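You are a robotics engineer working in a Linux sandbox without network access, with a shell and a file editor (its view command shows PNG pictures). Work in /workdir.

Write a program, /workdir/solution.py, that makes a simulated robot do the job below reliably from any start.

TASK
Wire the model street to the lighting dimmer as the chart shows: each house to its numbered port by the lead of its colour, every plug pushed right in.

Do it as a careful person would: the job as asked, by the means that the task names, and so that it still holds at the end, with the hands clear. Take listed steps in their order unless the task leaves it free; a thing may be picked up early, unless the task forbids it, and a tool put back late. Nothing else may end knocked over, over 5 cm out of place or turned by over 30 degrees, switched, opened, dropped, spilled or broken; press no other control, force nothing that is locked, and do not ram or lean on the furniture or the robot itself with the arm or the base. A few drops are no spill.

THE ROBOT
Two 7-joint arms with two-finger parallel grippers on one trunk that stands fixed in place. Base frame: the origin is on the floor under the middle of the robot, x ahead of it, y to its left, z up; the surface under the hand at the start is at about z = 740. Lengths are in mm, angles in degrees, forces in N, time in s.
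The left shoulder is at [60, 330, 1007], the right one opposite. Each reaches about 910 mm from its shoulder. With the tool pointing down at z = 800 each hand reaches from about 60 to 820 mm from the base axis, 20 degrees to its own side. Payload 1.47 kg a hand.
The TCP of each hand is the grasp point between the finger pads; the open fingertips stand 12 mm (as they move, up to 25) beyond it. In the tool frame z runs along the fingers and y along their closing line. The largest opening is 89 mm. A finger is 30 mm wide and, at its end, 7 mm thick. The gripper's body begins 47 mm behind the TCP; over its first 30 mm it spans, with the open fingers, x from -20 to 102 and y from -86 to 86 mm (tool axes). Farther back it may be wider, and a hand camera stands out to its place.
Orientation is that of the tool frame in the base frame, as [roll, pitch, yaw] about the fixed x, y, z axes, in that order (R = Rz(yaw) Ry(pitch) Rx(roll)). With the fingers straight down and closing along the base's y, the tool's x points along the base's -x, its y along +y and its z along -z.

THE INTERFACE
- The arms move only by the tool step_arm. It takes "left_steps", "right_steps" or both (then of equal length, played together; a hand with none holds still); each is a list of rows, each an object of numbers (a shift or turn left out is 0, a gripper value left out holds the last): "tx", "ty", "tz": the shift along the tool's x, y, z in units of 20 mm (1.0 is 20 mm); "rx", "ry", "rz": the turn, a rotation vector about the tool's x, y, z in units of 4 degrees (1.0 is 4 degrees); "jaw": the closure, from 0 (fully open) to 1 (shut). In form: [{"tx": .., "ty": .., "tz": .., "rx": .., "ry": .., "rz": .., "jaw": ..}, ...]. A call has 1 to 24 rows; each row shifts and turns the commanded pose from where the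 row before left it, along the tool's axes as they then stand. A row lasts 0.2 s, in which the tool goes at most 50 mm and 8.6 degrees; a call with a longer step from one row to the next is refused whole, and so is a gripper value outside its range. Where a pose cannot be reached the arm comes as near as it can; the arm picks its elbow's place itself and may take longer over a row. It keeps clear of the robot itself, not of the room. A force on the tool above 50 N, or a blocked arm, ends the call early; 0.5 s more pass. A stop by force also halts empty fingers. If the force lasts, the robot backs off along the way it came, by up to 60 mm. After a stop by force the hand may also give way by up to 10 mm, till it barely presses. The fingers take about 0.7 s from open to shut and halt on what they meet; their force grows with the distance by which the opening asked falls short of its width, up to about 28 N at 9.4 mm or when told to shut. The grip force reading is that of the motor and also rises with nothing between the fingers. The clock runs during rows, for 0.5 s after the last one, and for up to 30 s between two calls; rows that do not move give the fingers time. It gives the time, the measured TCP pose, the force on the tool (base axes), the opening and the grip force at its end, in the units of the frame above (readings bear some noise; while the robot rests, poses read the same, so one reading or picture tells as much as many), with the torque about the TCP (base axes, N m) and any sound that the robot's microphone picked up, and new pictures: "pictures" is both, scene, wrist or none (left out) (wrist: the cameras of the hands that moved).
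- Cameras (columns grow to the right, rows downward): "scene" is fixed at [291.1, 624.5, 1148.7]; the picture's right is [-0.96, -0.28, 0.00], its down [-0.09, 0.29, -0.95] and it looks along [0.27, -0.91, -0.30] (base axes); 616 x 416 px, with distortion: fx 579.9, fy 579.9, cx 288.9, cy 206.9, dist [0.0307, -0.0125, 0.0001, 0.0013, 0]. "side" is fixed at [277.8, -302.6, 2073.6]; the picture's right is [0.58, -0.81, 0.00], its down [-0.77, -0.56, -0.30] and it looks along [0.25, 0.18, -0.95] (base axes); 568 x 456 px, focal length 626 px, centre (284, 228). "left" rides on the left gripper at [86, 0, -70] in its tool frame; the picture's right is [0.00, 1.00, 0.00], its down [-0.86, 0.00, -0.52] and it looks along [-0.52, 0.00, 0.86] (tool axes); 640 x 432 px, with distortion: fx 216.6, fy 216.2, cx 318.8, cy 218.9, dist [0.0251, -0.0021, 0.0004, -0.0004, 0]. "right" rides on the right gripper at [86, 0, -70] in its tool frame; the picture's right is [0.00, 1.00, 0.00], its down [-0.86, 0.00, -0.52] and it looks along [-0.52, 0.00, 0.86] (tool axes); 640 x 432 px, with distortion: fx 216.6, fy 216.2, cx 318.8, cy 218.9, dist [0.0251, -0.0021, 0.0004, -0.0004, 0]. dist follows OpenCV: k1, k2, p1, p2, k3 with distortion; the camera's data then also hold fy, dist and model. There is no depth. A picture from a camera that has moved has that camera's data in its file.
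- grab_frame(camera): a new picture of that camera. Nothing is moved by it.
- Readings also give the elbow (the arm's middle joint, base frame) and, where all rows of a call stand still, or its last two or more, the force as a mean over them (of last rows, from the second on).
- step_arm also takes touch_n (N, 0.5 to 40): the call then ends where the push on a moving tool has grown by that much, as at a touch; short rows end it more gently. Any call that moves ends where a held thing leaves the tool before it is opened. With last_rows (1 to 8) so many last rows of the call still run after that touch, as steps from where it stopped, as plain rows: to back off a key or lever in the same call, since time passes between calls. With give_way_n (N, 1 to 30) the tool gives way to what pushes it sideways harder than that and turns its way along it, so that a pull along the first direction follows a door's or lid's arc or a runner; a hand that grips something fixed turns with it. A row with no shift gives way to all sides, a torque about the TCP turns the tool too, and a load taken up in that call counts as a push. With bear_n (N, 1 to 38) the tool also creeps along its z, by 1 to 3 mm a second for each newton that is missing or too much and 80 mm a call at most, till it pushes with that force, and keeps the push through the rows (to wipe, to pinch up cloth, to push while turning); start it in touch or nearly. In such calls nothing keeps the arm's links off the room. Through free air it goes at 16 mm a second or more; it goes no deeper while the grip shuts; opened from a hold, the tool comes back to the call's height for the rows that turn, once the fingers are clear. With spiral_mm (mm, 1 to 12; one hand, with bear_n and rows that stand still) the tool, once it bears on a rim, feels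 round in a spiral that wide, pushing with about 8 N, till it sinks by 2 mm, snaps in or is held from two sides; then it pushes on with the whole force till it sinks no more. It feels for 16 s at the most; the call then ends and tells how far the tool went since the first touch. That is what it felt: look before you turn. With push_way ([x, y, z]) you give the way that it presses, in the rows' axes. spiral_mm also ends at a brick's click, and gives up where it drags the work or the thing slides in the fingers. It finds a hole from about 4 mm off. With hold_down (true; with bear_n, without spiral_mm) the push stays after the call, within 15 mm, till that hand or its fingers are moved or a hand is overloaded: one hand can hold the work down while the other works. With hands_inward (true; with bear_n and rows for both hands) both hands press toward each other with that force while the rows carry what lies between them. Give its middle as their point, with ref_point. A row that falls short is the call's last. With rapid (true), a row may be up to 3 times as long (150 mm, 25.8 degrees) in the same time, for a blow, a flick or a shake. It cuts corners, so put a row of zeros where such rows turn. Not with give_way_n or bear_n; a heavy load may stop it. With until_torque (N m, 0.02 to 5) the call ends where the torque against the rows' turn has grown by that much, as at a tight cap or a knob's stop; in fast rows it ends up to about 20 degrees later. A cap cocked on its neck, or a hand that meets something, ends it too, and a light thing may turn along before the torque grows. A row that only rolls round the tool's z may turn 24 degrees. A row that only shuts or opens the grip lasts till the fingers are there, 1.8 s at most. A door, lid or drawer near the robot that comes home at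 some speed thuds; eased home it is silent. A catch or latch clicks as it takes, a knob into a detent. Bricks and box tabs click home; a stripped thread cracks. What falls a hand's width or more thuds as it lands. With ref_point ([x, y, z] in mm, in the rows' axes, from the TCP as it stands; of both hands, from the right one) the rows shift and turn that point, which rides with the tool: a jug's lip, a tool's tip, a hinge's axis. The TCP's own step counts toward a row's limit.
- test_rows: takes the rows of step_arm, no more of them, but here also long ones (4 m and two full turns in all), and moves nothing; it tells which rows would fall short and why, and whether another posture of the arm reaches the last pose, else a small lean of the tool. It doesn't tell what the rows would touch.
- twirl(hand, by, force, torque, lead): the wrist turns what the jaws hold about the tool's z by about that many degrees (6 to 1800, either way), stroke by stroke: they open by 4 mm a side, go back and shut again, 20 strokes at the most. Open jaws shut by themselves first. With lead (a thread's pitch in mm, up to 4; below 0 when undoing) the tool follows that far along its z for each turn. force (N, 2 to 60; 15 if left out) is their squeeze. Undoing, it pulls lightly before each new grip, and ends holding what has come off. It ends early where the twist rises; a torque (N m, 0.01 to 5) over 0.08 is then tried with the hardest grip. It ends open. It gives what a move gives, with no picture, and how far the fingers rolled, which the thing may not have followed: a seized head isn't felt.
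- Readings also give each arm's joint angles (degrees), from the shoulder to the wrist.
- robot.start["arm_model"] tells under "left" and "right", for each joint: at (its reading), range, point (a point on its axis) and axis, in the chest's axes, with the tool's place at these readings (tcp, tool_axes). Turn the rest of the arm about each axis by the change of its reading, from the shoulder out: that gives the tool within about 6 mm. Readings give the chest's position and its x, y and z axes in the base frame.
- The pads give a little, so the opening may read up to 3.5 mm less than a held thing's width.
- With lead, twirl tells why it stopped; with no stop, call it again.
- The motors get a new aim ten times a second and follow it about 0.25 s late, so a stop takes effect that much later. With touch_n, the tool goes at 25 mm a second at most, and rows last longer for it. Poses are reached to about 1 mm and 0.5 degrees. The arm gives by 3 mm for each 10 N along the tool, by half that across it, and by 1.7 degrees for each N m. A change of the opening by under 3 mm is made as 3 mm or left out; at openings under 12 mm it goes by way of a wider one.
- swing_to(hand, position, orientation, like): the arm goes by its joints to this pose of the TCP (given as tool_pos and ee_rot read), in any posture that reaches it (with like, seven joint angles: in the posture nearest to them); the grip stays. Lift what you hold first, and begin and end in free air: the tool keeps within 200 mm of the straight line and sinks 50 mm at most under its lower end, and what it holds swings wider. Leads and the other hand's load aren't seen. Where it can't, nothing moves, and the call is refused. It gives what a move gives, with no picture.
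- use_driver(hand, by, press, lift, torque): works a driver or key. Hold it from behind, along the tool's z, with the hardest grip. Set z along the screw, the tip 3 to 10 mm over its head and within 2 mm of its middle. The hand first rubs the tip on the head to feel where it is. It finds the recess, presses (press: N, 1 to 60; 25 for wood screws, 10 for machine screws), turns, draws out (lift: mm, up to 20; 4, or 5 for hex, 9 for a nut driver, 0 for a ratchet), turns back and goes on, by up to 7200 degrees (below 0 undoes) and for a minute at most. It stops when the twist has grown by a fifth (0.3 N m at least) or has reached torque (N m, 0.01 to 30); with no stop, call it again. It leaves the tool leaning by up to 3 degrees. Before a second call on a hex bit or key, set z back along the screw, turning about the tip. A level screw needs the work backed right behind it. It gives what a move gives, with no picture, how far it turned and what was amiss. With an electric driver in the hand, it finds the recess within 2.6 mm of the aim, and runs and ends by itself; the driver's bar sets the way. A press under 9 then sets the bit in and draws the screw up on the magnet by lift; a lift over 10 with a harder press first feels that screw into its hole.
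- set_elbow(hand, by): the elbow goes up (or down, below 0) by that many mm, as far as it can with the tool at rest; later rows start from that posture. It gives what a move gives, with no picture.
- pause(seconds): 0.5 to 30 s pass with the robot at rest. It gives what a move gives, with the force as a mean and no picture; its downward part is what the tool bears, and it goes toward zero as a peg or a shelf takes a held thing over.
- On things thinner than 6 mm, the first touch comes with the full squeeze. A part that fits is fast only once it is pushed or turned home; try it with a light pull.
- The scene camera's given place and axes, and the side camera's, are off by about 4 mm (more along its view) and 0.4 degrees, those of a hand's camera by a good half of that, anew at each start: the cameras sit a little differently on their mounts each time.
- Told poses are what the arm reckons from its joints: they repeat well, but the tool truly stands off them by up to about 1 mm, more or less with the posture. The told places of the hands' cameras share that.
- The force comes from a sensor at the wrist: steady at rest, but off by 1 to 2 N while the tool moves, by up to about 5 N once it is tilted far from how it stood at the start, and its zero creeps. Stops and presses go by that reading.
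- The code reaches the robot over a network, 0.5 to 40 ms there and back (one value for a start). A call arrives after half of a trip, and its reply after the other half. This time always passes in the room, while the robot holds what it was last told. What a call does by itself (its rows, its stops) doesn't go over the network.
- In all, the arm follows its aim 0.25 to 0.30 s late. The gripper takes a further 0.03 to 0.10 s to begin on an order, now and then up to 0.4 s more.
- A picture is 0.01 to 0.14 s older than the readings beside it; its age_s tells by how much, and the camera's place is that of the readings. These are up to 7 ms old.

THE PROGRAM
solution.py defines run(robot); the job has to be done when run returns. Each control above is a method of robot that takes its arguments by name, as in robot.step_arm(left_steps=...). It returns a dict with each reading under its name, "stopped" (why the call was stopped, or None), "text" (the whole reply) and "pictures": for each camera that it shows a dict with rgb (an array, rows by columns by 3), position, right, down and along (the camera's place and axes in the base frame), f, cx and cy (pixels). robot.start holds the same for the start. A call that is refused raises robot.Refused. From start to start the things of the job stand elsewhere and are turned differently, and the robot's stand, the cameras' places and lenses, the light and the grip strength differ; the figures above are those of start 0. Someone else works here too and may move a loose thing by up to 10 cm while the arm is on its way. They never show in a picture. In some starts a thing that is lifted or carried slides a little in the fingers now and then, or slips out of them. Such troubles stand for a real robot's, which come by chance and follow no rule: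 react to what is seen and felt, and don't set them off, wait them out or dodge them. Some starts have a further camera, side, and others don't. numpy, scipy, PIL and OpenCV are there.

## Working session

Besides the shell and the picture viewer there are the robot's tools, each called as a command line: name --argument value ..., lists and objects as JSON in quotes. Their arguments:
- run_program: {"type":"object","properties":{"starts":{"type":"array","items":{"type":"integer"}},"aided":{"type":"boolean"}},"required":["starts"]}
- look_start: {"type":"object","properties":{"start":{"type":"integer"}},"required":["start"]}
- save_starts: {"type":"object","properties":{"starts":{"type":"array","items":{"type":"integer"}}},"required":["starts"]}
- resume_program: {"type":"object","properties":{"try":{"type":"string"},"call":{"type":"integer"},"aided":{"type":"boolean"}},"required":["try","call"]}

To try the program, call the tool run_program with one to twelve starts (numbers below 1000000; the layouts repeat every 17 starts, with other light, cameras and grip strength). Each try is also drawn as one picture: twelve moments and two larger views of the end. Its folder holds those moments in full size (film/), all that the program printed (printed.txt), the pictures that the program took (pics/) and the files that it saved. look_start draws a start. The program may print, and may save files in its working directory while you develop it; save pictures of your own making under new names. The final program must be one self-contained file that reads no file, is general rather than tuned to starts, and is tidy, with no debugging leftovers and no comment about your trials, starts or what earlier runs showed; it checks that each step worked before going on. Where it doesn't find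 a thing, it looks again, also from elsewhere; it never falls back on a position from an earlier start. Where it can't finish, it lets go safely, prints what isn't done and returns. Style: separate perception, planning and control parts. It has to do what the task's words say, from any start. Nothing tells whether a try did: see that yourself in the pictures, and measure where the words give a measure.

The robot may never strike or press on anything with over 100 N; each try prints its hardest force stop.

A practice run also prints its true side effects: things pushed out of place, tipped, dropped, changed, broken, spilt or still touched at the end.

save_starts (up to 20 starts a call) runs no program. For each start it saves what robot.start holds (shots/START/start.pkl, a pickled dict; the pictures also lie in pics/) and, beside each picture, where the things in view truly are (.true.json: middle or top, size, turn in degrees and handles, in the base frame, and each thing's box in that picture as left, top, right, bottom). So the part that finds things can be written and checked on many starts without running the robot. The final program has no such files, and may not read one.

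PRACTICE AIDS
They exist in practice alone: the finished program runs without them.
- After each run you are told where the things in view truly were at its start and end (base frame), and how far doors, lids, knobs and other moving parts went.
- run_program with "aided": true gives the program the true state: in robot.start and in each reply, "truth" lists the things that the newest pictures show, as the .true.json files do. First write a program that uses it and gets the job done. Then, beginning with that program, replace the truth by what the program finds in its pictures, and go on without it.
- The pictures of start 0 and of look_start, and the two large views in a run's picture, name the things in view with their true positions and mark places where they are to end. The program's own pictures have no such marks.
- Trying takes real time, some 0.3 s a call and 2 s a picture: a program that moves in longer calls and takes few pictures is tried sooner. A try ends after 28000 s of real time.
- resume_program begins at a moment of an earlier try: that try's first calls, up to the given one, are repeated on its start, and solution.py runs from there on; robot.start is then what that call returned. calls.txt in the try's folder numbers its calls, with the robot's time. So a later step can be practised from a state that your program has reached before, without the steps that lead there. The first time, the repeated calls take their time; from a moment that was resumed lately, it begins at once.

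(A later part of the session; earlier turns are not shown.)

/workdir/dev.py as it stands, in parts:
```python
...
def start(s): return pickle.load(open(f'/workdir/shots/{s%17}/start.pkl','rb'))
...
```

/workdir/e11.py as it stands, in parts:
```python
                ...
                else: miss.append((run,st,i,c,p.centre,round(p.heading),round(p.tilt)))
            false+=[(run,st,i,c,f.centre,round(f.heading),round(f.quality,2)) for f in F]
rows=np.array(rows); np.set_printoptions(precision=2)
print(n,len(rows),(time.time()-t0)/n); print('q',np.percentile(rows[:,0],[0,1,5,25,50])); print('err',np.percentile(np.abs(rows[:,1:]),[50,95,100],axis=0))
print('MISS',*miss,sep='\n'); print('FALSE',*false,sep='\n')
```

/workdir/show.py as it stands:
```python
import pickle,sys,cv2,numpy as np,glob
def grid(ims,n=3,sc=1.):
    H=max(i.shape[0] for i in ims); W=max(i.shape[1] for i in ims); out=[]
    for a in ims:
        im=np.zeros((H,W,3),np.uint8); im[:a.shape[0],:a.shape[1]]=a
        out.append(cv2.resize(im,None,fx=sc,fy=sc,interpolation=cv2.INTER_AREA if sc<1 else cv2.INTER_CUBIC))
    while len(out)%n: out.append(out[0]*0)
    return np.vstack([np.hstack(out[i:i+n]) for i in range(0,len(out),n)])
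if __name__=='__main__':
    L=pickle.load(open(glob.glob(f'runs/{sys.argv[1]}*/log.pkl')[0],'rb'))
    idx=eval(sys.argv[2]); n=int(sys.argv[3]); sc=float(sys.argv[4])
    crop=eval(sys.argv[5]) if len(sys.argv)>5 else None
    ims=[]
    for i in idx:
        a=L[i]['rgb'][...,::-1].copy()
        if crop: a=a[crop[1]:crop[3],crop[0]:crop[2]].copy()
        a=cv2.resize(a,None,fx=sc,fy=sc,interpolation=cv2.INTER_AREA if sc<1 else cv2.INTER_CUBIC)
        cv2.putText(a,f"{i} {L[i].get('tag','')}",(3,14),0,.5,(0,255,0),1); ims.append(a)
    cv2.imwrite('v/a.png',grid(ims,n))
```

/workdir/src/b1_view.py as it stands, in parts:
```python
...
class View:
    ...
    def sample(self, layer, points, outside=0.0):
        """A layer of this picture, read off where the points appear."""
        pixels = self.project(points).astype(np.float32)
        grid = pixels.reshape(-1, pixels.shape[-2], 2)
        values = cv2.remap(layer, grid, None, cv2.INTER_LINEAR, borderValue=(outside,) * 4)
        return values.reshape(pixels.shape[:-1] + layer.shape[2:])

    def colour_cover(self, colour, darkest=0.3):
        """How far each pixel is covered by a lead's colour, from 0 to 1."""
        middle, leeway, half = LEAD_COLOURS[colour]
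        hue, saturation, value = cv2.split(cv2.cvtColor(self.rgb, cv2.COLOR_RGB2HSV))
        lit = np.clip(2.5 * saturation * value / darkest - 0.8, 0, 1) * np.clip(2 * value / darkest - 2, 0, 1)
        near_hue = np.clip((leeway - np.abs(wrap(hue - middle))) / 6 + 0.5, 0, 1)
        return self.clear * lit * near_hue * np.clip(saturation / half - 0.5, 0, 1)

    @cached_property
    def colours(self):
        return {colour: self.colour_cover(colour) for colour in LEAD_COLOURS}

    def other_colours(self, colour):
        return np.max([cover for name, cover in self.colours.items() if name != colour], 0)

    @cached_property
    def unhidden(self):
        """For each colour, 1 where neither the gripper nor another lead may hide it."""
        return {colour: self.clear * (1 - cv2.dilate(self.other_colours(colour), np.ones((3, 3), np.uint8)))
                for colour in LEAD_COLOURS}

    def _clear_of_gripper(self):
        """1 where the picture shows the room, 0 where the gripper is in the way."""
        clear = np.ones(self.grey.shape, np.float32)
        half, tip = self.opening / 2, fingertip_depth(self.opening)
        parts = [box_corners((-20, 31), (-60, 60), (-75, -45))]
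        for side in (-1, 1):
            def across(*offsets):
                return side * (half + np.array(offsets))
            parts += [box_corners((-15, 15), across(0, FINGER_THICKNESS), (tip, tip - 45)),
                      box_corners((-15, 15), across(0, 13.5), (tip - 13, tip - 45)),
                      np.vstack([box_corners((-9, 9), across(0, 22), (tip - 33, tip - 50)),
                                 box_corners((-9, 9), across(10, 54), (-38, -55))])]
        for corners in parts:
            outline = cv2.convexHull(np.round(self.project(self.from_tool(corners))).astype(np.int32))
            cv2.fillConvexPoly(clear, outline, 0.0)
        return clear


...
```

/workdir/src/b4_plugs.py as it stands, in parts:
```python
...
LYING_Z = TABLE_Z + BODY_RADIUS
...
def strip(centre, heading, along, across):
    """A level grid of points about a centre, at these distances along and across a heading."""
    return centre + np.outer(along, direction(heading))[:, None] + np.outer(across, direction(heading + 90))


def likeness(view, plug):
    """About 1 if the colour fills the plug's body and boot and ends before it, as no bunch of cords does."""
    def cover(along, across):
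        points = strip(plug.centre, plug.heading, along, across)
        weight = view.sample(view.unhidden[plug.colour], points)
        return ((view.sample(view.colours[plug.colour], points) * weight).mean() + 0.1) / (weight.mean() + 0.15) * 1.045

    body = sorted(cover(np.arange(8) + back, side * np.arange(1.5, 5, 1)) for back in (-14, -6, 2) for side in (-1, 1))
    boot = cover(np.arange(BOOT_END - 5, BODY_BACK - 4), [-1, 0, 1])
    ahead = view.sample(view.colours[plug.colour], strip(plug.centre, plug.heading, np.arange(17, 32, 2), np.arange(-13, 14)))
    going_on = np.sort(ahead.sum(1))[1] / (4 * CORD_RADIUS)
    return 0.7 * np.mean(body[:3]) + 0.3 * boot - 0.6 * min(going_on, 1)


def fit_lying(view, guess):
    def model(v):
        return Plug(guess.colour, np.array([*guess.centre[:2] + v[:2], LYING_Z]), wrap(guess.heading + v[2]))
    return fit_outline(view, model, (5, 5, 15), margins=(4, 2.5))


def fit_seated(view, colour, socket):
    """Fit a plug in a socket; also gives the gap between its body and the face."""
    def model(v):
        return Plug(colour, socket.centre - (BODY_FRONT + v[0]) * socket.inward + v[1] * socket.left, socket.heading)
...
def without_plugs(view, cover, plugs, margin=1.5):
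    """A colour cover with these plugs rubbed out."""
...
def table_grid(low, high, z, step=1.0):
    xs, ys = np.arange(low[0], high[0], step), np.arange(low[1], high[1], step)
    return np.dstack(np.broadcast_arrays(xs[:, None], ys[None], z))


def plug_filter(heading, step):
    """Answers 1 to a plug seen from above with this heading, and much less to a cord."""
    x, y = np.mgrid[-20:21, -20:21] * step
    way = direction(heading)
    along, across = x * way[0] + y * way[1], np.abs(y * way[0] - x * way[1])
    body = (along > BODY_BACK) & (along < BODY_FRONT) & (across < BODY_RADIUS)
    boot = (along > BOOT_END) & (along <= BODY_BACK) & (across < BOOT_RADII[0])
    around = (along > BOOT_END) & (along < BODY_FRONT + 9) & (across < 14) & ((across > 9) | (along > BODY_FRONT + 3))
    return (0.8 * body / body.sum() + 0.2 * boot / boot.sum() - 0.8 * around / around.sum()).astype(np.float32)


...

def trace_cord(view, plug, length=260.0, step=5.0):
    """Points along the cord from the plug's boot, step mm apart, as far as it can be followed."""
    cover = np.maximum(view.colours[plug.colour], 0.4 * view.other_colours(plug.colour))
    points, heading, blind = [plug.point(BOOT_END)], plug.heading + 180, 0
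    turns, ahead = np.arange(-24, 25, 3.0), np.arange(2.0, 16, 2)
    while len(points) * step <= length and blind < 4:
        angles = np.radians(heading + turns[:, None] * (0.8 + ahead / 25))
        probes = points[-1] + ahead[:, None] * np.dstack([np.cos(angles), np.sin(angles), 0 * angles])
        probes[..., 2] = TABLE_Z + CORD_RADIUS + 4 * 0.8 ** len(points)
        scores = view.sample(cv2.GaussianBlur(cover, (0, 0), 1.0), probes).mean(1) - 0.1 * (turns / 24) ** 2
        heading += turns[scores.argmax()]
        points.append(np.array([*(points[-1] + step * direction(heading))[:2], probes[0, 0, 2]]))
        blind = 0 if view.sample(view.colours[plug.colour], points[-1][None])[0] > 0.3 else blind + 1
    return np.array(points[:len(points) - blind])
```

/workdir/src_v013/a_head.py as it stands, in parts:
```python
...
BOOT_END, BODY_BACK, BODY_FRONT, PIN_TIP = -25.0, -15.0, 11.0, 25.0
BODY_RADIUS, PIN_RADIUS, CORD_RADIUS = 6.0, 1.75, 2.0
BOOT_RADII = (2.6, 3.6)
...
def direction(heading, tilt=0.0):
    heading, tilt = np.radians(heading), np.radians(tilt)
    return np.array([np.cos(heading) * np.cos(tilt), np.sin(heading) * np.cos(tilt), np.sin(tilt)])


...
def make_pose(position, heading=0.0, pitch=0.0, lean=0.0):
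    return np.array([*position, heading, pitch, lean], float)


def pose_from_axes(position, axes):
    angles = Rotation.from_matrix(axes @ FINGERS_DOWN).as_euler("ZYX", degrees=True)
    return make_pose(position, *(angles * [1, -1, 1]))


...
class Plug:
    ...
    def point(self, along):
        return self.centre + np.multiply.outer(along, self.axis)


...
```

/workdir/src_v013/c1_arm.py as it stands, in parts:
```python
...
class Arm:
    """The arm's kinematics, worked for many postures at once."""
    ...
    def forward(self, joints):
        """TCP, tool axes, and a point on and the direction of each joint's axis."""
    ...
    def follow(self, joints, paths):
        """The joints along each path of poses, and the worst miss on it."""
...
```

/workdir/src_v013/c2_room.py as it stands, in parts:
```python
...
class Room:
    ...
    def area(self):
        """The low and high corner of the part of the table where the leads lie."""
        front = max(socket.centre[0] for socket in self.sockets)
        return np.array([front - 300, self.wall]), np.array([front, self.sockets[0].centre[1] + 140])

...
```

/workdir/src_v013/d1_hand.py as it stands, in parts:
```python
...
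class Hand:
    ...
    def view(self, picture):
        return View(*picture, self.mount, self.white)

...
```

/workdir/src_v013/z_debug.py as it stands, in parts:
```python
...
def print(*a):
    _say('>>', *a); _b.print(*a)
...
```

View /workdir/v/a.png

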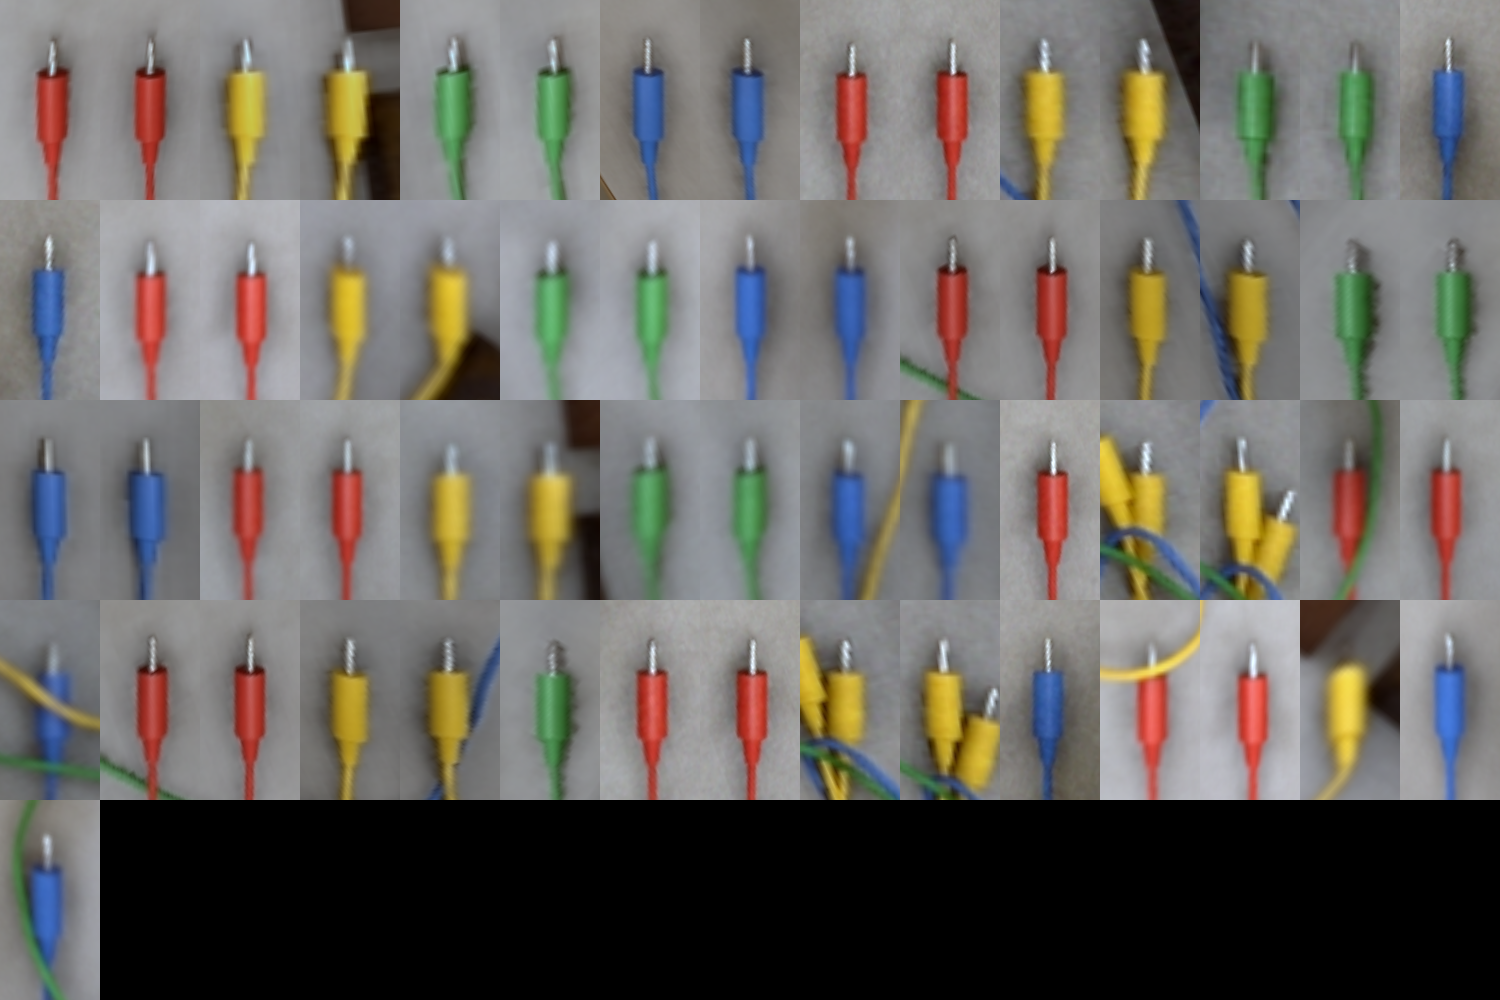

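```bash
cd /workdir && python3 - <<'E'
s=open('src/b4_plugs.py').read()
a=s.index('def likeness'); b=s.index('def fit_lying')
s=s[:a]+'''def likeness(view, plug):
    """About 1 for a plug in full sight: a coloured body and boot with free sides, and a bright pin.

    A bunch of cords is told from it by going on where the pin should be.
    """
    def read(layer, along, across):
        return view.sample(layer, strip(plug.centre, plug.heading, along, across))

    def filled(along, across):
        weight = read(view.unhidden[plug.colour], along, across)
        return ((read(cover, along, across) * weight).mean() + 0.05) / (0.95 * weight.mean() + 0.1)

    cover, sides = view.colours[plug.colour], (-1, 1)
    body = sorted(filled(np.arange(8) + back, side * np.arange(1.5, 5)) for back in (-14, -6, 2) for side in sides)
    boot = filled(np.arange(BOOT_END - 5, BODY_BACK - 4), [-1, 0, 1])
    pin = read(view.shine, np.arange(BODY_FRONT + 4, PIN_TIP - 1), [-1, 0, 1]).mean()
    beside = [read(cover, np.arange(BOOT_END, BODY_FRONT), side * np.arange(9, 13)).mean() for side in sides]
    going_on = np.sort(read(cover, np.arange(17, 32, 2), np.arange(-13, 14)).sum(1))[1] / (4 * CORD_RADIUS)
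    return (0.65 * np.mean(body[:3]) + 0.2 * boot + 0.25 * pin
            - 1.0 * min(beside) - 0.1 * max(beside) - 0.4 * min(going_on, 1))


'''+s[b:]
a=s.index('def plug_filter'); b=s.index('def trace_cord')
s=s[:a]+'''def plug_filters(heading, step):
    """Filters for the colour and for the shine of a plug seen from above with this heading."""
    x, y = np.mgrid[-20:21, -20:21] * step
    way = direction(heading)
    along, across = x * way[0] + y * way[1], np.abs(y * way[0] - x * way[1])
    body = (along > BODY_BACK) & (along < BODY_FRONT) & (across < BODY_RADIUS)
    boot = (along > BOOT_END) & (along <= BODY_BACK) & (across < BOOT_RADII[0])
    pin = (along > BODY_FRONT + 2) & (along < PIN_TIP) & (across < PIN_RADIUS)
    around = (along > BOOT_END) & (along < BODY_FRONT + 8) & (across < 12) & ((across > 8) | (along > BODY_FRONT + 3))
    return np.float32(0.8 * body / body.sum() + 0.2 * boot / boot.sum() - 0.6 * around / around.sum()), np.float32(0.3 * pin / pin.sum())


def find_lying(view, colour, area, known=(), most=2):
    """The plugs of a colour that lie within an area (low corner, high corner), best first."""
    step, headings = 1.5, np.arange(-180, 180, 10)
    grid = table_grid(area[0] - 30, area[1] + 30, LYING_Z, step)
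    cover = np.maximum(without_plugs(view, view.colours[colour], known), 0.35 * view.other_colours(colour))
    plans = view.sample(cover, grid), view.sample(view.shine, grid)
    answers = np.array([sum(cv2.filter2D(plan, -1, kernel, borderType=cv2.BORDER_CONSTANT)
                            for plan, kernel in zip(plans, plug_filters(heading, step))) for heading in headings])
    answers *= np.all((area[0] < grid[..., :2]) & (grid[..., :2] < area[1]), -1)
    peaks = np.argwhere((answers > 0.5) & (answers == maximum_filter(answers, (3, 5, 5), mode="wrap")))
    guesses = [Plug(colour, grid[i, j], headings[k]) for k, i, j in sorted(peaks, key=lambda peak: -answers[tuple(peak)])[:60]]
    for guess in guesses:
        guess.quality = likeness(view, guess)
    plugs = []
    for guess in sorted(guesses, key=lambda guess: -guess.quality):
        body = guess.point([-10, -2, 6])
        apart = all(np.linalg.norm(other.point([-10, -2, 6]) - body[:, None], axis=2).min() > 9 for other in plugs)
        if guess.quality > 0.5 and apart and len(plugs) < most:
            fitted = fit_lying(view, guess)
            plugs.append(fitted if fitted.quality > guess.quality - 0.08 else guess)
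    return [plug for plug in plugs if plug.quality > 0.58]


'''+s[b:]
open('src/b4_plugs.py','w').write(s)
s=open('src/b1_view.py').read()
s=s.replace('''    def _clear_of_gripper''','''    @cached_property
    def shine(self):
        """From 0 to 1, how much whiter than the table around it each pixel is."""
        whiteness = self.rgb.min(2)
        around = cv2.medianBlur(np.uint8(np.clip(100 * self.grey, 1, 255)), 21) / np.float32(100)
        return self.clear * np.clip(4 * (whiteness / around - 1.02), 0, 1)

    def _clear_of_gripper''')
open('src/b1_view.py','w').write(s)
E
python3 e11.py
```

```text
77 414 2.340934319929643
q [0.6  0.67 0.84 0.91 0.98]
err [[1.09 0.58 0.56]
 [3.16 2.26 3.13]
 [4.04 3.6  7.78]]
MISS
('013', '10', 28, 'red', array([ 447., -127.,  746.]), -103, 0)
FALSE
('011', '0', 5, 'red', array([ 644.82, -268.33,  746.  ]), 65, np.float32(0.61))
('011', '0', 5, 'green', array([ 644.82, -268.33,  746.  ]), 65, np.float32(0.61))
('011', '0', 5, 'blue', array([ 644.82, -268.33,  746.  ]), 65, np.float32(0.61))
('011', '0', 7, 'red', array([ 644.69, -268.31,  746.  ]), 65, np.float32(0.61))
('011', '0', 7, 'green', array([ 644.69, -268.31,  746.  ]), 65, np.float32(0.61))
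('011', '0', 7, 'blue', array([ 644.69, -268.31,  746.  ]), 65, np.float32(0.61))
('011', '0', 9, 'red', array([ 644.89, -268.4 ,  746.  ]), 66, np.float32(0.63))
('011', '0', 9, 'green', array([ 644.89, -268.4 ,  746.  ]), 66, np.float32(0.63))
('011', '0', 9, 'blue', array([ 644.89, -268.4 ,  746.  ]), 66, np.float32(0.63))
('011', '0', 11, 'red', array([ 523.69, -145.75,  746.  ]), 109, np.float32(0.59))
('011', '0', 11, 'yellow', array([ 523.69, -145.75,  746.  ]), 109, np.float32(0.59))
('011', '0', 11, 'green', array([ 523.69, -145.75,  746.  ]), 109, np.float32(0.59))
('011', '0', 11, 'blue', array([ 644.69, -267.27,  746.  ]), 66, np.float32(0.64))
('011', '0', 13, 'red', array([ 645.57, -266.64,  746.  ]), 66, np.float32(0.64))
('011', '0', 13, 'green', array([ 645.57, -266.64,  746.  ]), 66, np.float32(0.64))
('011', '0', 13, 'blue', array([ 645.57, -266.64,  746.  ]), 66, np.float32(0.64))
('011', '0', 15, 'red', array([ 644.73, -268.43,  746.  ]), 66, np.float32(0.62))
('011', '0', 15, 'yellow', array([ 523.71, -145.68,  746.  ]), 109, np.float32(0.59))
('011', '0', 15, 'green', array([ 644.73, -268.43,  746.  ]), 66, np.float32(0.62))
('011', '0', 15, 'blue', array([ 644.73, -268.43,  746.  ]), 66, np.float32(0.62))
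('011', '0', 17, 'red', array([ 644.71, -267.26,  746.  ]), 66, np.float32(0.65))
('011', '0', 17, 'yellow', array([ 523.86, -145.69,  746.  ]), 109, np.float32(0.58))
('011', '0', 17, 'green', array([ 644.71, -267.26,  746.  ]), 66, np.float32(0.65))
('011', '0', 17, 'blue', array([ 644.71, -267.26,  746.  ]), 66, np.float32(0.65))
('011', '0', 19, 'red', array([ 644.83, -266.84,  746.  ]), 66, np.float32(0.65))
('011', '0', 19, 'yellow', array([ 523.78, -145.75,  746.  ]), 109, np.float32(0.6))
('011', '0', 19, 'green', array([ 644.83, -266.84,  746.  ]), 66, np.float32(0.65))
('011', '0', 19, 'blue', array([ 644.83, -266.84,  746.  ]), 66, np.float32(0.65))
('011', '0', 21, 'red', array([ 645.04, -268.02,  746.  ]), 66, np.float32(0.65))
('011', '0', 21, 'green', array([ 645.04, -268.02,  746.  ]), 66, np.float32(0.65))
('011', '0', 21, 'blue', array([ 645.04, -268.02,  746.  ]), 66, np.float32(0.65))
('011', '0', 23, 'red', array([ 644.63, -267.37,  746.  ]), 66, np.float32(0.65))
('011', '0', 23, 'yellow', array([ 523.87, -145.89,  746.  ]), 109, np.float32(0.6))
('011', '0', 23, 'green', array([ 644.63, -267.37,  746.  ]), 66, np.float32(0.65))
('011', '0', 23, 'blue', array([ 644.63, -267.37,  746.  ]), 66, np.float32(0.65))
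('011', '0', 25, 'red', array([ 523.57, -145.8 ,  746.  ]), 109, np.float32(0.6))
('011', '0', 25, 'yellow', array([ 523.57, -145.8 ,  746.  ]), 109, np.float32(0.6))
('011', '0', 25, 'green', array([ 523.57, -145.8 ,  746.  ]), 109, np.float32(0.6))
('011', '0', 25, 'blue', array([ 644.62, -268.28,  746.  ]), 65, np.float32(0.62))
('011', '0', 27, 'red', array([ 644.74, -267.19,  746.  ]), 66, np.float32(0.65))
('011', '0', 27, 'green', array([ 644.74, -267.19,  746.  ]), 66, np.float32(0.65))
('011', '0', 27, 'blue', array([ 644.74, -267.19,  746.  ]), 66, np.float32(0.65))
('011', '0', 29, 'red', array([ 644.67, -267.31,  746.  ]), 66, np.float32(0.64))
('011', '0', 29, 'green', array([ 644.67, -267.31,  746.  ]), 66, np.float32(0.64))
('011', '0', 29, 'blue', array([ 644.67, -267.31,  746.  ]), 66, np.float32(0.64))
('011', '0', 31, 'red', array([ 644.71, -268.39,  746.  ]), 65, np.float32(0.62))
('011', '0', 31, 'green', array([ 644.71, -268.39,  746.  ]), 65, np.float32(0.62))
('011', '0', 31, 'blue', array([ 644.71, -268.39,  746.  ]), 65, np.float32(0.62))
('011', '0', 33, 'red', array([ 644.8, -267.1,  746. ]), 67, np.float32(0.63))
('011', '0', 33, 'green', array([ 644.8, -267.1,  746. ]), 67, np.float32(0.63))
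('011', '0', 33, 'blue', array([ 644.8, -267.1,  746. ]), 67, np.float32(0.63))
('011', '0', 35, 'red', array([ 644.64, -268.37,  746.  ]), 65, np.float32(0.63))
('011', '0', 35, 'yellow', array([ 523.79, -145.71,  746.  ]), 109, np.float32(0.59))
('011', '0', 35, 'green', array([ 644.64, -268.37,  746.  ]), 65, np.float32(0.63))
('011', '0', 35, 'blue', array([ 644.64, -268.37,  746.  ]), 65, np.float32(0.63))
('011', '0', 37, 'red', array([ 644.83, -268.45,  746.  ]), 66, np.float32(0.64))
('011', '0', 37, 'green', array([ 644.83, -268.45,  746.  ]), 66, np.float32(0.64))
('011', '0', 37, 'blue', array([ 644.83, -268.45,  746.  ]), 66, np.float32(0.64))
('011', '13', 5, 'red', array([ 658.92, -174.56,  746.  ]), 80, np.float32(0.61))
('011', '13', 5, 'yellow', array([ 471.61, -263.33,  746.  ]), 59, np.float32(0.59))
('011', '13', 5, 'green', array([ 658.9 , -174.56,  746.  ]), 80, np.float32(0.61))
('011', '13', 5, 'blue', array([ 658.92, -174.56,  746.  ]), 80, np.float32(0.61))
('011', '13', 9, 'red', array([670.9 , -45.38, 746.  ]), 0, np.float32(0.67))
('011', '13', 9, 'yellow', array([670.9 , -45.38, 746.  ]), 0, np.float32(0.67))
('011', '13', 9, 'green', array([ 658.84, -174.74,  746.  ]), 81, np.float32(0.6))
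('011', '13', 9, 'green', array([ 471.7 , -263.39,  746.  ]), 59, np.float32(0.59))
('011', '13', 9, 'blue', array([670.9 , -45.38, 746.  ]), 0, np.float32(0.67))
('011', '13', 13, 'red', array([670.12, -45.68, 746.  ]), 0, np.float32(0.67))
('011', '13', 13, 'yellow', array([670.12, -45.68, 746.  ]), 0, np.float32(0.66))
('011', '13', 13, 'yellow', array([ 471.31, -263.72,  746.  ]), 59, np.float32(0.59))
('011', '13', 13, 'green', array([ 471.31, -263.72,  746.  ]), 59, np.float32(0.59))
('011', '13', 13, 'blue', array([670.12, -45.68, 746.  ]), 0, np.float32(0.67))
('011', '13', 17, 'red', array([670.55, -45.37, 746.  ]), 0, np.float32(0.67))
('011', '13', 17, 'yellow', array([670.55, -45.37, 746.  ]), 0, np.float32(0.66))
('011', '13', 17, 'yellow', array([ 471.47, -263.59,  746.  ]), 59, np.float32(0.6))
('011', '13', 17, 'green', array([ 471.47, -263.59,  746.  ]), 59, np.float32(0.6))
('011', '13', 17, 'blue', array([670.55, -45.37, 746.  ]), 0, np.float32(0.67))
('011', '13', 21, 'red', array([670.92, -45.47, 746.  ]), 0, np.float32(0.67))
('011', '13', 21, 'green', array([ 670.74, -201.85,  746.  ]), -3, np.float32(0.63))
('011', '13', 21, 'blue', array([670.92, -45.47, 746.  ]), 0, np.float32(0.67))
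('011', '13', 25, 'red', array([ 672.43, -368.37,  746.  ]), 0, np.float32(0.66))
('011', '13', 25, 'blue', array([ 672.43, -368.37,  746.  ]), 0, np.float32(0.66))
('011', '13', 29, 'red', array([ 671.86, -368.09,  746.  ]), 0, np.float32(0.66))
('011', '13', 29, 'red', array([670.73, -45.33, 746.  ]), 1, np.float32(0.67))
('011', '13', 29, 'blue', array([ 671.86, -368.09,  746.  ]), 0, np.float32(0.66))
('011', '13', 33, 'red', array([ 672.51, -368.34,  746.  ]), 0, np.float32(0.65))
('011', '13', 33, 'red', array([ 670.59, -312.73,  746.  ]), 0, np.float32(0.63))
('011', '13', 33, 'blue', array([ 672.51, -368.34,  746.  ]), 0, np.float32(0.65))
('011', '13', 33, 'blue', array([670.62, -45.39, 746.  ]), 1, np.float32(0.67))
('011', '13', 37, 'blue', array([ 672.54, -368.24,  746.  ]), 0, np.float32(0.66))
('011', '13', 37, 'blue', array([670.83, -45.48, 746.  ]), 2, np.float32(0.67))
('013', '0', 5, 'red', array([ 644.44, -268.49,  746.  ]), 66, np.float32(0.65))
('013', '0', 5, 'yellow', array([ 524.15, -145.92,  746.  ]), 109, np.float32(0.58))
('013', '0', 5, 'green', array([ 644.44, -268.49,  746.  ]), 66, np.float32(0.65))
('013', '0', 5, 'blue', array([ 644.44, -268.49,  746.  ]), 66, np.float32(0.65))
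('013', '0', 8, 'red', array([ 644.73, -276.16,  746.  ]), 68, np.float32(0.64))
('013', '0', 8, 'green', array([ 644.73, -276.16,  746.  ]), 68, np.float32(0.64))
('013', '0', 8, 'blue', array([ 644.73, -276.16,  746.  ]), 68, np.float32(0.64))
('013', '0', 11, 'red', array([669.93, -45.42, 746.  ]), 1, np.float32(0.67))
('013', '0', 11, 'yellow', array([669.93, -45.42, 746.  ]), 1, np.float32(0.66))
('013', '0', 11, 'green', array([ 644.66, -276.1 ,  746.  ]), 67, np.float32(0.63))
('013', '0', 11, 'green', array([ 602.21, -250.89,  746.  ]), 68, np.float32(0.59))
('013', '0', 11, 'blue', array([669.93, -45.42, 746.  ]), 1, np.float32(0.67))
('013', '0', 14, 'red', array([669.14, -45.62, 746.  ]), 1, np.float32(0.67))
('013', '0', 14, 'yellow', array([669.14, -45.62, 746.  ]), 1, np.float32(0.67))
('013', '0', 14, 'blue', array([669.14, -45.62, 746.  ]), 1, np.float32(0.67))
('013', '0', 16, 'red', array([671.26, -44.44, 746.  ]), 2, np.float32(0.67))
('013', '0', 16, 'yellow', array([671.26, -44.44, 746.  ]), 2, np.float32(0.65))
('013', '0', 16, 'blue', array([671.26, -44.44, 746.  ]), 2, np.float32(0.67))
('013', '0', 19, 'red', array([ 668.82, -366.77,  746.  ]), -1, np.float32(0.67))
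('013', '0', 19, 'yellow', array([ 668.82, -366.77,  746.  ]), -1, np.float32(0.67))
('013', '0', 19, 'blue', array([ 668.82, -366.77,  746.  ]), -1, np.float32(0.67))
('013', '0', 22, 'red', array([ 669.58, -367.68,  746.  ]), -1, np.float32(0.67))
('013', '0', 22, 'yellow', array([ 669.58, -367.68,  746.  ]), -1, np.float32(0.67))
('013', '0', 22, 'blue', array([ 669.58, -367.68,  746.  ]), -1, np.float32(0.67))
('013', '0', 22, 'blue', array([670.67, -45.53, 746.  ]), 2, np.float32(0.67))
('013', '0', 24, 'red', array([ 669.98, -367.01,  746.  ]), 0, np.float32(0.67))
('013', '0', 24, 'yellow', array([ 669.98, -367.01,  746.  ]), 0, np.float32(0.67))
('013', '0', 24, 'blue', array([ 669.98, -367.01,  746.  ]), 0, np.float32(0.67))
('013', '0', 24, 'blue', array([671.23, -45.47, 746.  ]), 1, np.float32(0.67))
('013', '0', 26, 'red', array([ 670.15, -367.  ,  746.  ]), 0, np.float32(0.65))
('013', '0', 26, 'yellow', array([ 670.15, -367.  ,  746.  ]), 0, np.float32(0.65))
('013', '0', 26, 'blue', array([ 670.15, -367.  ,  746.  ]), 0, np.float32(0.65))
('013', '0', 26, 'blue', array([670.12, -45.54, 746.  ]), 2, np.float32(0.67))
('013', '0', 29, 'red', array([ 670.36, -366.79,  746.  ]), 0, np.float32(0.67))
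('013', '0', 29, 'red', array([ 668.57, -312.26,  746.  ]), -1, np.float32(0.65))
('013', '0', 29, 'yellow', array([ 670.36, -366.79,  746.  ]), 0, np.float32(0.67))
('013', '0', 29, 'blue', array([ 670.36, -366.79,  746.  ]), 0, np.float32(0.67))
('013', '0', 29, 'blue', array([670.37, -45.46, 746.  ]), 2, np.float32(0.67))
('013', '0', 31, 'red', array([ 669.16, -367.61,  746.  ]), -1, np.float32(0.67))
('013', '0', 31, 'red', array([670.97, -45.54, 746.  ]), 2, np.float32(0.67))
('013', '0', 31, 'yellow', array([ 669.16, -367.61,  746.  ]), -1, np.float32(0.67))
('013', '0', 31, 'blue', array([ 669.16, -367.61,  746.  ]), -1, np.float32(0.67))
('013', '0', 31, 'blue', array([670.97, -45.54, 746.  ]), 2, np.float32(0.67))
('013', '0', 33, 'red', array([ 669.71, -366.92,  746.  ]), 0, np.float32(0.67))
('013', '0', 33, 'red', array([670.71, -45.43, 746.  ]), 1, np.float32(0.67))
('013', '0', 33, 'yellow', array([ 669.71, -366.92,  746.  ]), 0, np.float32(0.67))
('013', '0', 33, 'blue', array([ 669.71, -366.92,  746.  ]), 0, np.float32(0.67))
('013', '0', 33, 'blue', array([670.71, -45.43, 746.  ]), 1, np.float32(0.67))
('013', '0', 35, 'red', array([ 669.63, -366.96,  746.  ]), 0, np.float32(0.66))
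('013', '0', 35, 'red', array([ 667.61, -312.28,  746.  ]), -1, np.float32(0.6))
('013', '0', 35, 'yellow', array([ 669.63, -366.96,  746.  ]), 0, np.float32(0.66))
('013', '0', 35, 'blue', array([ 669.63, -366.96,  746.  ]), 0, np.float32(0.66))
('013', '0', 35, 'blue', array([670.12, -45.51, 746.  ]), 2, np.float32(0.67))
('013', '0', 38, 'red', array([ 669.67, -366.92,  746.  ]), 0, np.float32(0.67))
('013', '0', 38, 'red', array([ 662.76, -312.61,  746.  ]), 0, np.float32(0.67))
('013', '0', 38, 'yellow', array([ 669.67, -366.92,  746.  ]), 0, np.float32(0.67))
('013', '0', 40, 'red', array([ 670.93, -367.59,  746.  ]), -1, np.float32(0.65))
('013', '0', 40, 'red', array([ 669.05, -313.44,  746.  ]), -8, np.float32(0.67))
('013', '0', 40, 'yellow', array([ 670.93, -367.59,  746.  ]), -1, np.float32(0.65))
('013', '0', 42, 'red', array([ 670.49, -367.77,  746.  ]), -1, np.float32(0.67))
('013', '0', 42, 'red', array([ 668.65, -311.71,  746.  ]), -1, np.float32(0.64))
('013', '0', 42, 'yellow', array([ 670.49, -367.77,  746.  ]), -1, np.float32(0.67))
('013', '0', 44, 'red', array([ 670.34, -367.66,  746.  ]), -1, np.float32(0.67))
('013', '0', 44, 'red', array([670.28, -45.28, 746.  ]), 1, np.float32(0.67))
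('013', '0', 44, 'yellow', array([ 670.34, -367.66,  746.  ]), -1, np.float32(0.67))
('013', '1', 14, 'red', array([618.9 , -43.13, 746.  ]), 1, np.float32(0.62))
('013', '1', 14, 'yellow', array([618.9 , -43.13, 746.  ]), 1, np.float32(0.6))
('013', '1', 14, 'blue', array([618.9 , -43.13, 746.  ]), 1, np.float32(0.62))
('013', '1', 17, 'red', array([ 620.41, -365.59,  746.  ]), -1, np.float32(0.67))
('013', '1', 17, 'yellow', array([ 620.41, -365.59,  746.  ]), -1, np.float32(0.67))
('013', '1', 17, 'yellow', array([ 467.05, -234.63,  746.  ]), 101, np.float32(0.64))
('013', '1', 17, 'blue', array([ 620.41, -365.59,  746.  ]), -1, np.float32(0.67))
('013', '1', 19, 'red', array([ 621.26, -366.94,  746.  ]), -1, np.float32(0.67))
('013', '1', 19, 'yellow', array([ 621.26, -366.94,  746.  ]), -1, np.float32(0.67))
('013', '1', 19, 'yellow', array([ 467.25, -235.55,  746.  ]), 102, np.float32(0.65))
('013', '1', 19, 'blue', array([ 621.26, -366.94,  746.  ]), -1, np.float32(0.67))
('013', '1', 22, 'red', array([ 621.59, -366.77,  746.  ]), -1, np.float32(0.67))
('013', '1', 22, 'blue', array([ 621.59, -366.77,  746.  ]), -1, np.float32(0.67))
('013', '1', 25, 'red', array([ 620.96, -367.08,  746.  ]), -1, np.float32(0.67))
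('013', '1', 25, 'blue', array([ 620.96, -367.08,  746.  ]), -1, np.float32(0.67))
('013', '1', 25, 'blue', array([620.33, -43.87, 746.  ]), 6, np.float32(0.66))
('013', '1', 28, 'red', array([ 621.34, -367.01,  746.  ]), -1, np.float32(0.67))
('013', '1', 28, 'red', array([ 619.11, -314.13,  746.  ]), -7, np.float32(0.67))
('013', '1', 28, 'blue', array([ 621.34, -367.01,  746.  ]), -1, np.float32(0.67))
('013', '1', 28, 'blue', array([619.8 , -43.69, 746.  ]), 6, np.float32(0.67))
('013', '1', 31, 'red', array([ 621.41, -366.6 ,  746.  ]), -1, np.float32(0.67))
('013', '1', 31, 'red', array([ 619.05, -313.45,  746.  ]), -7, np.float32(0.67))
('013', '10', 8, 'red', array([ 515.13, -227.81,  746.  ]), 87, np.float32(0.65))
('013', '10', 8, 'yellow', array([ 515.13, -227.81,  746.  ]), 87, np.float32(0.65))
('013', '10', 8, 'green', array([ 515.13, -227.81,  746.  ]), 87, np.float32(0.65))
('013', '10', 8, 'blue', array([572.04, -46.45, 746.  ]), 1, np.float32(0.6))
('013', '10', 10, 'red', array([ 514.74, -226.96,  746.  ]), 88, np.float32(0.66))
('013', '10', 10, 'yellow', array([ 514.75, -226.96,  746.  ]), 88, np.float32(0.65))
('013', '10', 10, 'green', array([ 514.74, -226.96,  746.  ]), 88, np.float32(0.66))
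('013', '10', 10, 'blue', array([572.12, -45.59, 746.  ]), 2, np.float32(0.65))
('013', '10', 13, 'red', array([ 570.57, -314.04,  746.  ]), 0, np.float32(0.67))
('013', '10', 13, 'yellow', array([ 570.57, -314.04,  746.  ]), 0, np.float32(0.67))
('013', '10', 13, 'green', array([ 570.57, -314.04,  746.  ]), 0, np.float32(0.67))
('013', '10', 13, 'green', array([409.66, -84.64, 746.  ]), -111, np.float32(0.59))
('013', '10', 13, 'blue', array([571.61, -46.63, 746.  ]), 1, np.float32(0.61))
('013', '10', 13, 'blue', array([409.66, -84.64, 746.  ]), -111, np.float32(0.59))
('013', '10', 16, 'red', array([ 562.12, -220.21,  746.  ]), 88, np.float32(0.66))
('013', '10', 16, 'yellow', array([572.73, -45.71, 746.  ]), 2, np.float32(0.64))
('013', '10', 16, 'green', array([ 562.12, -220.21,  746.  ]), 88, np.float32(0.66))
('013', '10', 16, 'blue', array([ 562.12, -220.21,  746.  ]), 88, np.float32(0.66))
('013', '10', 16, 'blue', array([572.73, -45.71, 746.  ]), 2, np.float32(0.66))
('013', '10', 18, 'red', array([ 570.67, -313.81,  746.  ]), -1, np.float32(0.67))
('013', '10', 18, 'yellow', array([ 570.72, -313.81,  746.  ]), -1, np.float32(0.67))
('013', '10', 18, 'yellow', array([571.07, -46.38, 746.  ]), 1, np.float32(0.64))
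('013', '10', 18, 'green', array([ 570.67, -313.81,  746.  ]), -1, np.float32(0.67))
('013', '10', 18, 'green', array([ 559.56, -227.47,  746.  ]), 78, np.float32(0.62))
('013', '10', 18, 'blue', array([571.07, -46.38, 746.  ]), 1, np.float32(0.64))
('013', '10', 18, 'blue', array([ 559.56, -227.47,  746.  ]), 78, np.float32(0.62))
('013', '10', 20, 'red', array([ 570.13, -315.58,  746.  ]), -8, np.float32(0.67))
('013', '10', 20, 'yellow', array([ 570.13, -315.58,  746.  ]), -8, np.float32(0.67))
('013', '10', 20, 'yellow', array([571.31, -45.65, 746.  ]), 2, np.float32(0.66))
('013', '10', 20, 'green', array([ 570.13, -315.58,  746.  ]), -8, np.float32(0.67))
('013', '10', 20, 'green', array([ 468.54, -242.59,  746.  ]), 71, np.float32(0.64))
('013', '10', 20, 'blue', array([571.31, -45.65, 746.  ]), 2, np.float32(0.67))
('013', '10', 20, 'blue', array([493.32, -69.11, 746.  ]), -107, np.float32(0.61))
('013', '10', 23, 'red', array([ 570.83, -313.93,  746.  ]), -2, np.float32(0.65))
('013', '10', 23, 'yellow', array([ 570.83, -313.93,  746.  ]), -2, np.float32(0.65))
('013', '10', 23, 'yellow', array([ 572.02, -370.21,  746.  ]), -1, np.float32(0.67))
('013', '10', 23, 'blue', array([ 572.02, -370.21,  746.  ]), -1, np.float32(0.67))
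('013', '10', 23, 'blue', array([571.05, -46.39, 746.  ]), 2, np.float32(0.65))
('013', '10', 26, 'red', array([ 570.26, -315.61,  746.  ]), -8, np.float32(0.61))
('013', '10', 26, 'blue', array([ 573.37, -369.67,  746.  ]), 0, np.float32(0.67))
('013', '10', 26, 'blue', array([571.89, -46.35, 746.  ]), 2, np.float32(0.65))
('013', '10', 28, 'red', array([ 570.83, -316.23,  746.  ]), -9, np.float32(0.67))
('013', '10', 28, 'red', array([ 573.27, -369.38,  746.  ]), -2, np.float32(0.66))
('013', '10', 28, 'blue', array([ 573.27, -369.38,  746.  ]), -2, np.float32(0.66))
('013', '10', 28, 'blue', array([572.42, -46.47, 746.  ]), 2, np.float32(0.66))
('013', '7', 5, 'red', array([ 547.71, -293.11,  746.  ]), 62, np.float32(0.62))
('013', '7', 5, 'green', array([ 547.71, -293.11,  746.  ]), 62, np.float32(0.62))
('013', '7', 5, 'blue', array([ 547.71, -293.11,  746.  ]), 62, np.float32(0.62))
('013', '7', 8, 'red', array([ 670.25, -313.54,  746.  ]), -7, np.float32(0.67))
('013', '7', 8, 'yellow', array([ 670.25, -313.54,  746.  ]), -7, np.float32(0.67))
('013', '7', 8, 'green', array([ 670.25, -313.54,  746.  ]), -7, np.float32(0.67))
('013', '7', 8, 'blue', array([ 547.93, -293.86,  746.  ]), 62, np.float32(0.58))
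('013', '7', 11, 'red', array([669.35, -44.84, 746.  ]), 1, np.float32(0.67))
('013', '7', 11, 'yellow', array([669.35, -44.84, 746.  ]), 1, np.float32(0.67))
('013', '7', 11, 'green', array([ 670.78, -312.  ,  746.  ]), -1, np.float32(0.61))
('013', '7', 11, 'blue', array([669.35, -44.84, 746.  ]), 1, np.float32(0.67))
('013', '7', 13, 'red', array([670.96, -44.95, 746.  ]), 0, np.float32(0.67))
('013', '7', 13, 'yellow', array([670.96, -44.95, 746.  ]), 0, np.float32(0.67))
('013', '7', 13, 'green', array([ 670.81, -313.64,  746.  ]), -5, np.float32(0.62))
('013', '7', 13, 'green', array([ 547.58, -293.16,  746.  ]), 62, np.float32(0.61))
('013', '7', 13, 'blue', array([670.96, -44.95, 746.  ]), 0, np.float32(0.67))
('013', '7', 13, 'blue', array([ 547.58, -293.16,  746.  ]), 62, np.float32(0.61))
('013', '7', 16, 'red', array([ 662.9 , -311.98,  746.  ]), 0, np.float32(0.67))
('013', '7', 16, 'yellow', array([ 662.9 , -311.98,  746.  ]), 0, np.float32(0.67))
('013', '7', 16, 'green', array([ 662.9 , -311.98,  746.  ]), 0, np.float32(0.67))
('013', '7', 16, 'green', array([ 669.43, -111.13,  746.  ]), 1, np.float32(0.67))
('013', '7', 19, 'red', array([ 669.87, -311.96,  746.  ]), 0, np.float32(0.62))
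('013', '7', 19, 'yellow', array([ 669.87, -311.96,  746.  ]), 0, np.float32(0.62))
('013', '7', 21, 'red', array([ 669.3 , -111.22,  746.  ]), 1, np.float32(0.67))
('013', '7', 21, 'yellow', array([ 669.3 , -111.22,  746.  ]), 1, np.float32(0.67))
('013', '7', 24, 'red', array([ 664.4 , -311.98,  746.  ]), 0, np.float32(0.67))
('013', '7', 24, 'yellow', array([ 664.4 , -311.98,  746.  ]), 0, np.float32(0.67))
('013', '7', 24, 'yellow', array([ 668.99, -111.28,  746.  ]), 1, np.float32(0.67))
('013', '7', 26, 'red', array([ 669.95, -311.97,  746.  ]), -1, np.float32(0.63))
('013', '7', 26, 'yellow', array([ 669.95, -311.97,  746.  ]), -1, np.float32(0.63))
('013', '7', 26, 'yellow', array([670.94, -44.78, 746.  ]), 1, np.float32(0.67))
('013', '7', 29, 'red', array([ 670.19, -313.39,  746.  ]), -7, np.float32(0.66))
('013', '7', 32, 'red', array([ 669.48, -111.07,  746.  ]), 0, np.float32(0.67))
('013', '7', 32, 'red', array([669.88, -44.79, 746.  ]), 1, np.float32(0.67))
```

```bash
cd /workdir && python3 - <<'E'
s=open('src/b4_plugs.py').read()
old=s[s.index("    return (0.65 * np.mean(body[:3])"):s.index("def fit_lying")]
new='''    hidden = 1 - read(view.unhidden[plug.colour], np.arange(BODY_BACK, BODY_FRONT), np.arange(-5, 6)).mean()
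    return (0.65 * np.mean(body[:3]) + 0.2 * boot + 0.25 * pin
            - min(beside) - 0.1 * max(beside) - 0.4 * min(going_on, 1) - 0.5 * hidden ** 4)


'''
s=s.replace(old,new)
open('src/b4_plugs.py','w').write(s)
s=open('e11.py').read()
s=s.replace("print('MISS',*miss,sep='\\n'); print('FALSE',*false,sep='\\n')","print('MISS',len(miss),*miss[:12],sep='\\n'); print('FALSE',len(false),*sorted(false,key=lambda f:-f[-1])[:12],sep='\\n')")
s=s.replace("round(f.quality,2)","round(float(f.quality),2)")
open('e11.py','w').write(s)
E
python3 e11.py
```

```text
77 415 1.8043723106384277
q [0.6  0.67 0.83 0.91 0.98]
err [[1.09 0.58 0.56]
 [3.16 2.26 3.13]
 [4.04 3.6  7.78]]
MISS
0
FALSE
0
```

```bash
cd /workdir && cat > t.py <<'E'
from dev import *
import re
cams=[np.array(start(s)['pictures']['scene']['position']) for s in range(17)]
print(np.array(cams).round(0).astype(int).tolist())
def segdist(a,b,c,d):
    P=np.linspace(a,b,30)[:,None]; Q=np.linspace(c,d,30)[None]; return np.linalg.norm(P-Q,axis=2).min()
res=[]
for pose in [(290,380,1000,15),(200,250,1000,0),(250,200,1000,0),(180,330,950,15),(150,480,950,60),(60,600,950,90),(250,300,900,15),(200,420,880,30),(330,560,900,30),(200,600,900,60)]:
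    out=[]
    for s in range(17):
        S=start(s); A=Arm(S,'left'); q=np.array(S['left_joint angles']); 
        p0=pose_from_axes(S['left_tool_pos'],Rotation.from_euler('xyz',S['left_ee_rot'],degrees=True).as_matrix())
        path=np.linspace(p0,make_pose(pose[:3],pose[3]),20)
        tr,miss=A.follow(q[None],path[None]); tcp,tool,pts,ax=A.forward(tr[:,-1])
        links=[pts[0,1],pts[0,3],pts[0,5],tcp[0]]
        d=min(segdist(cams[s],np.array([560,-150,760]),a,b) for a,b in zip(links,links[1:]))
        out.append((d,miss[0],np.minimum(tr[0,-1]-A.limits[:,0],A.limits[:,1]-tr[0,-1]).min()))
    out=np.array(out); print(pose,np.sort(out[:,0]).round(0)[:8],out[:,1].max().round(1),out[:,2].min().round(0))
E
python3 t.py; for r in 013_start0 013_start1 013_start7 013_start10 011_start13; do grep -A3 -E "^   \. grip" runs/$r/trace.txt | grep -E "grip.*TOUCH" | sed -E 's/.*\[([0-9.-]+), ([0-9.-]+), ([0-9.-]+), ([0-9.-]+), ([0-9.-]+), ([0-9.-]+)\] F \[([^]]*)\].*/\3:\6:\7/' | tr -d ' ' | tr '\n' ' '; echo; done
```

```text
[[291, 624, 1149], [311, 638, 1116], [332, 551, 1356], [400, 370, 1582], [152, 508, 1226], [359, -214, 1723], [271, 539, 1328], [389, 569, 1345], [252, 500, 1352], [311, 472, 1446], [133, 526, 1335], [312, 625, 1208], [222, 557, 1195], [301, 647, 1162], [330, 512, 1368], [209, 536, 1117], [119, 547, 1130]]
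(290, 380, 1000, 15) [ 7. 13. 17. 40. 47. 88. 89. 99.] 0.0 10.0
(200, 250, 1000, 0) [ 91. 107. 114. 139. 158. 189. 204. 209.] 0.0 22.0
(250, 200, 1000, 0) [ 81.  84.  89. 120. 130. 153. 166. 181.] 0.0 24.0
(180, 330, 950, 15) [ 82. 109. 123. 137. 167. 211. 215. 224.] 0.0 12.0
(150, 480, 950, 60) [ 53.  93. 120. 125. 158. 216. 224. 226.] 0.0 18.0
(60, 600, 950, 90) [ 97. 159. 188. 189. 210. 273. 287. 293.] 0.1 31.0
(250, 300, 900, 15) [ 45.  70.  83.  95. 123. 165. 168. 176.] 0.0 9.0
(200, 420, 880, 30) [ 52.  91. 113. 132. 149. 201. 210. 214.] 0.0 4.0
(330, 560, 900, 30) [ 8. 12. 46. 54. 57. 63. 66. 80.] 0.0 -4.0
(200, 600, 900, 60) [ 25.  68.  82.  95. 143. 157. 169. 176.] 0.0 15.0
772.0:0.2:0,0,1 768.4:20.1:-1,-1,0 772.3:0.0:-1,0,1 777.4:0.0:0,0,0 765.5:0.1:0,0,0 765.2:-0.1:0,0,1 765.4:0.1:-1,0,0 772.5:0.0:0,0,2 
770.1:0.1:0,0,0 768.1:-9.9:0,0,0 767.0:5.0:0,0,0 769.1:-24.9:0,-1,0 768.8:-20.1:0,0,0 765.6:0.3:0,0,0 765.7:0.2:0,0,0 765.7:0.0:0,0,0 
768.0:-14.9:-1,0,-1 765.3:0.1:0,0,0 765.3:-0.2:0,0,0 765.2:0.1:0,0,0 775.1:-0.5:1,-1,1 766.5:-5.2:0,0,0 773.7:0.0:0,0,1 765.3:0.2:1,0,0 
769.2:20.0:0,0,0 771.6:0.2:0,0,1 768.0:-10.2:0,0,1 768.1:-10.3:0,0,0 771.2:0.2:0,0,0 771.0:-0.1:0,0,1 766.5:5.2:0,0,1 
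767.8:10.1:0,0,1 767.7:-9.9:0,0,0 768.3:-20.1:-1,0,1 765.4:-0.2:0,0,1 765.5:-0.3:0,0,0 765.2:0.1:0,0,0 765.2:0.1:0,0,0 765.0:-0.2:0,0,0 
```

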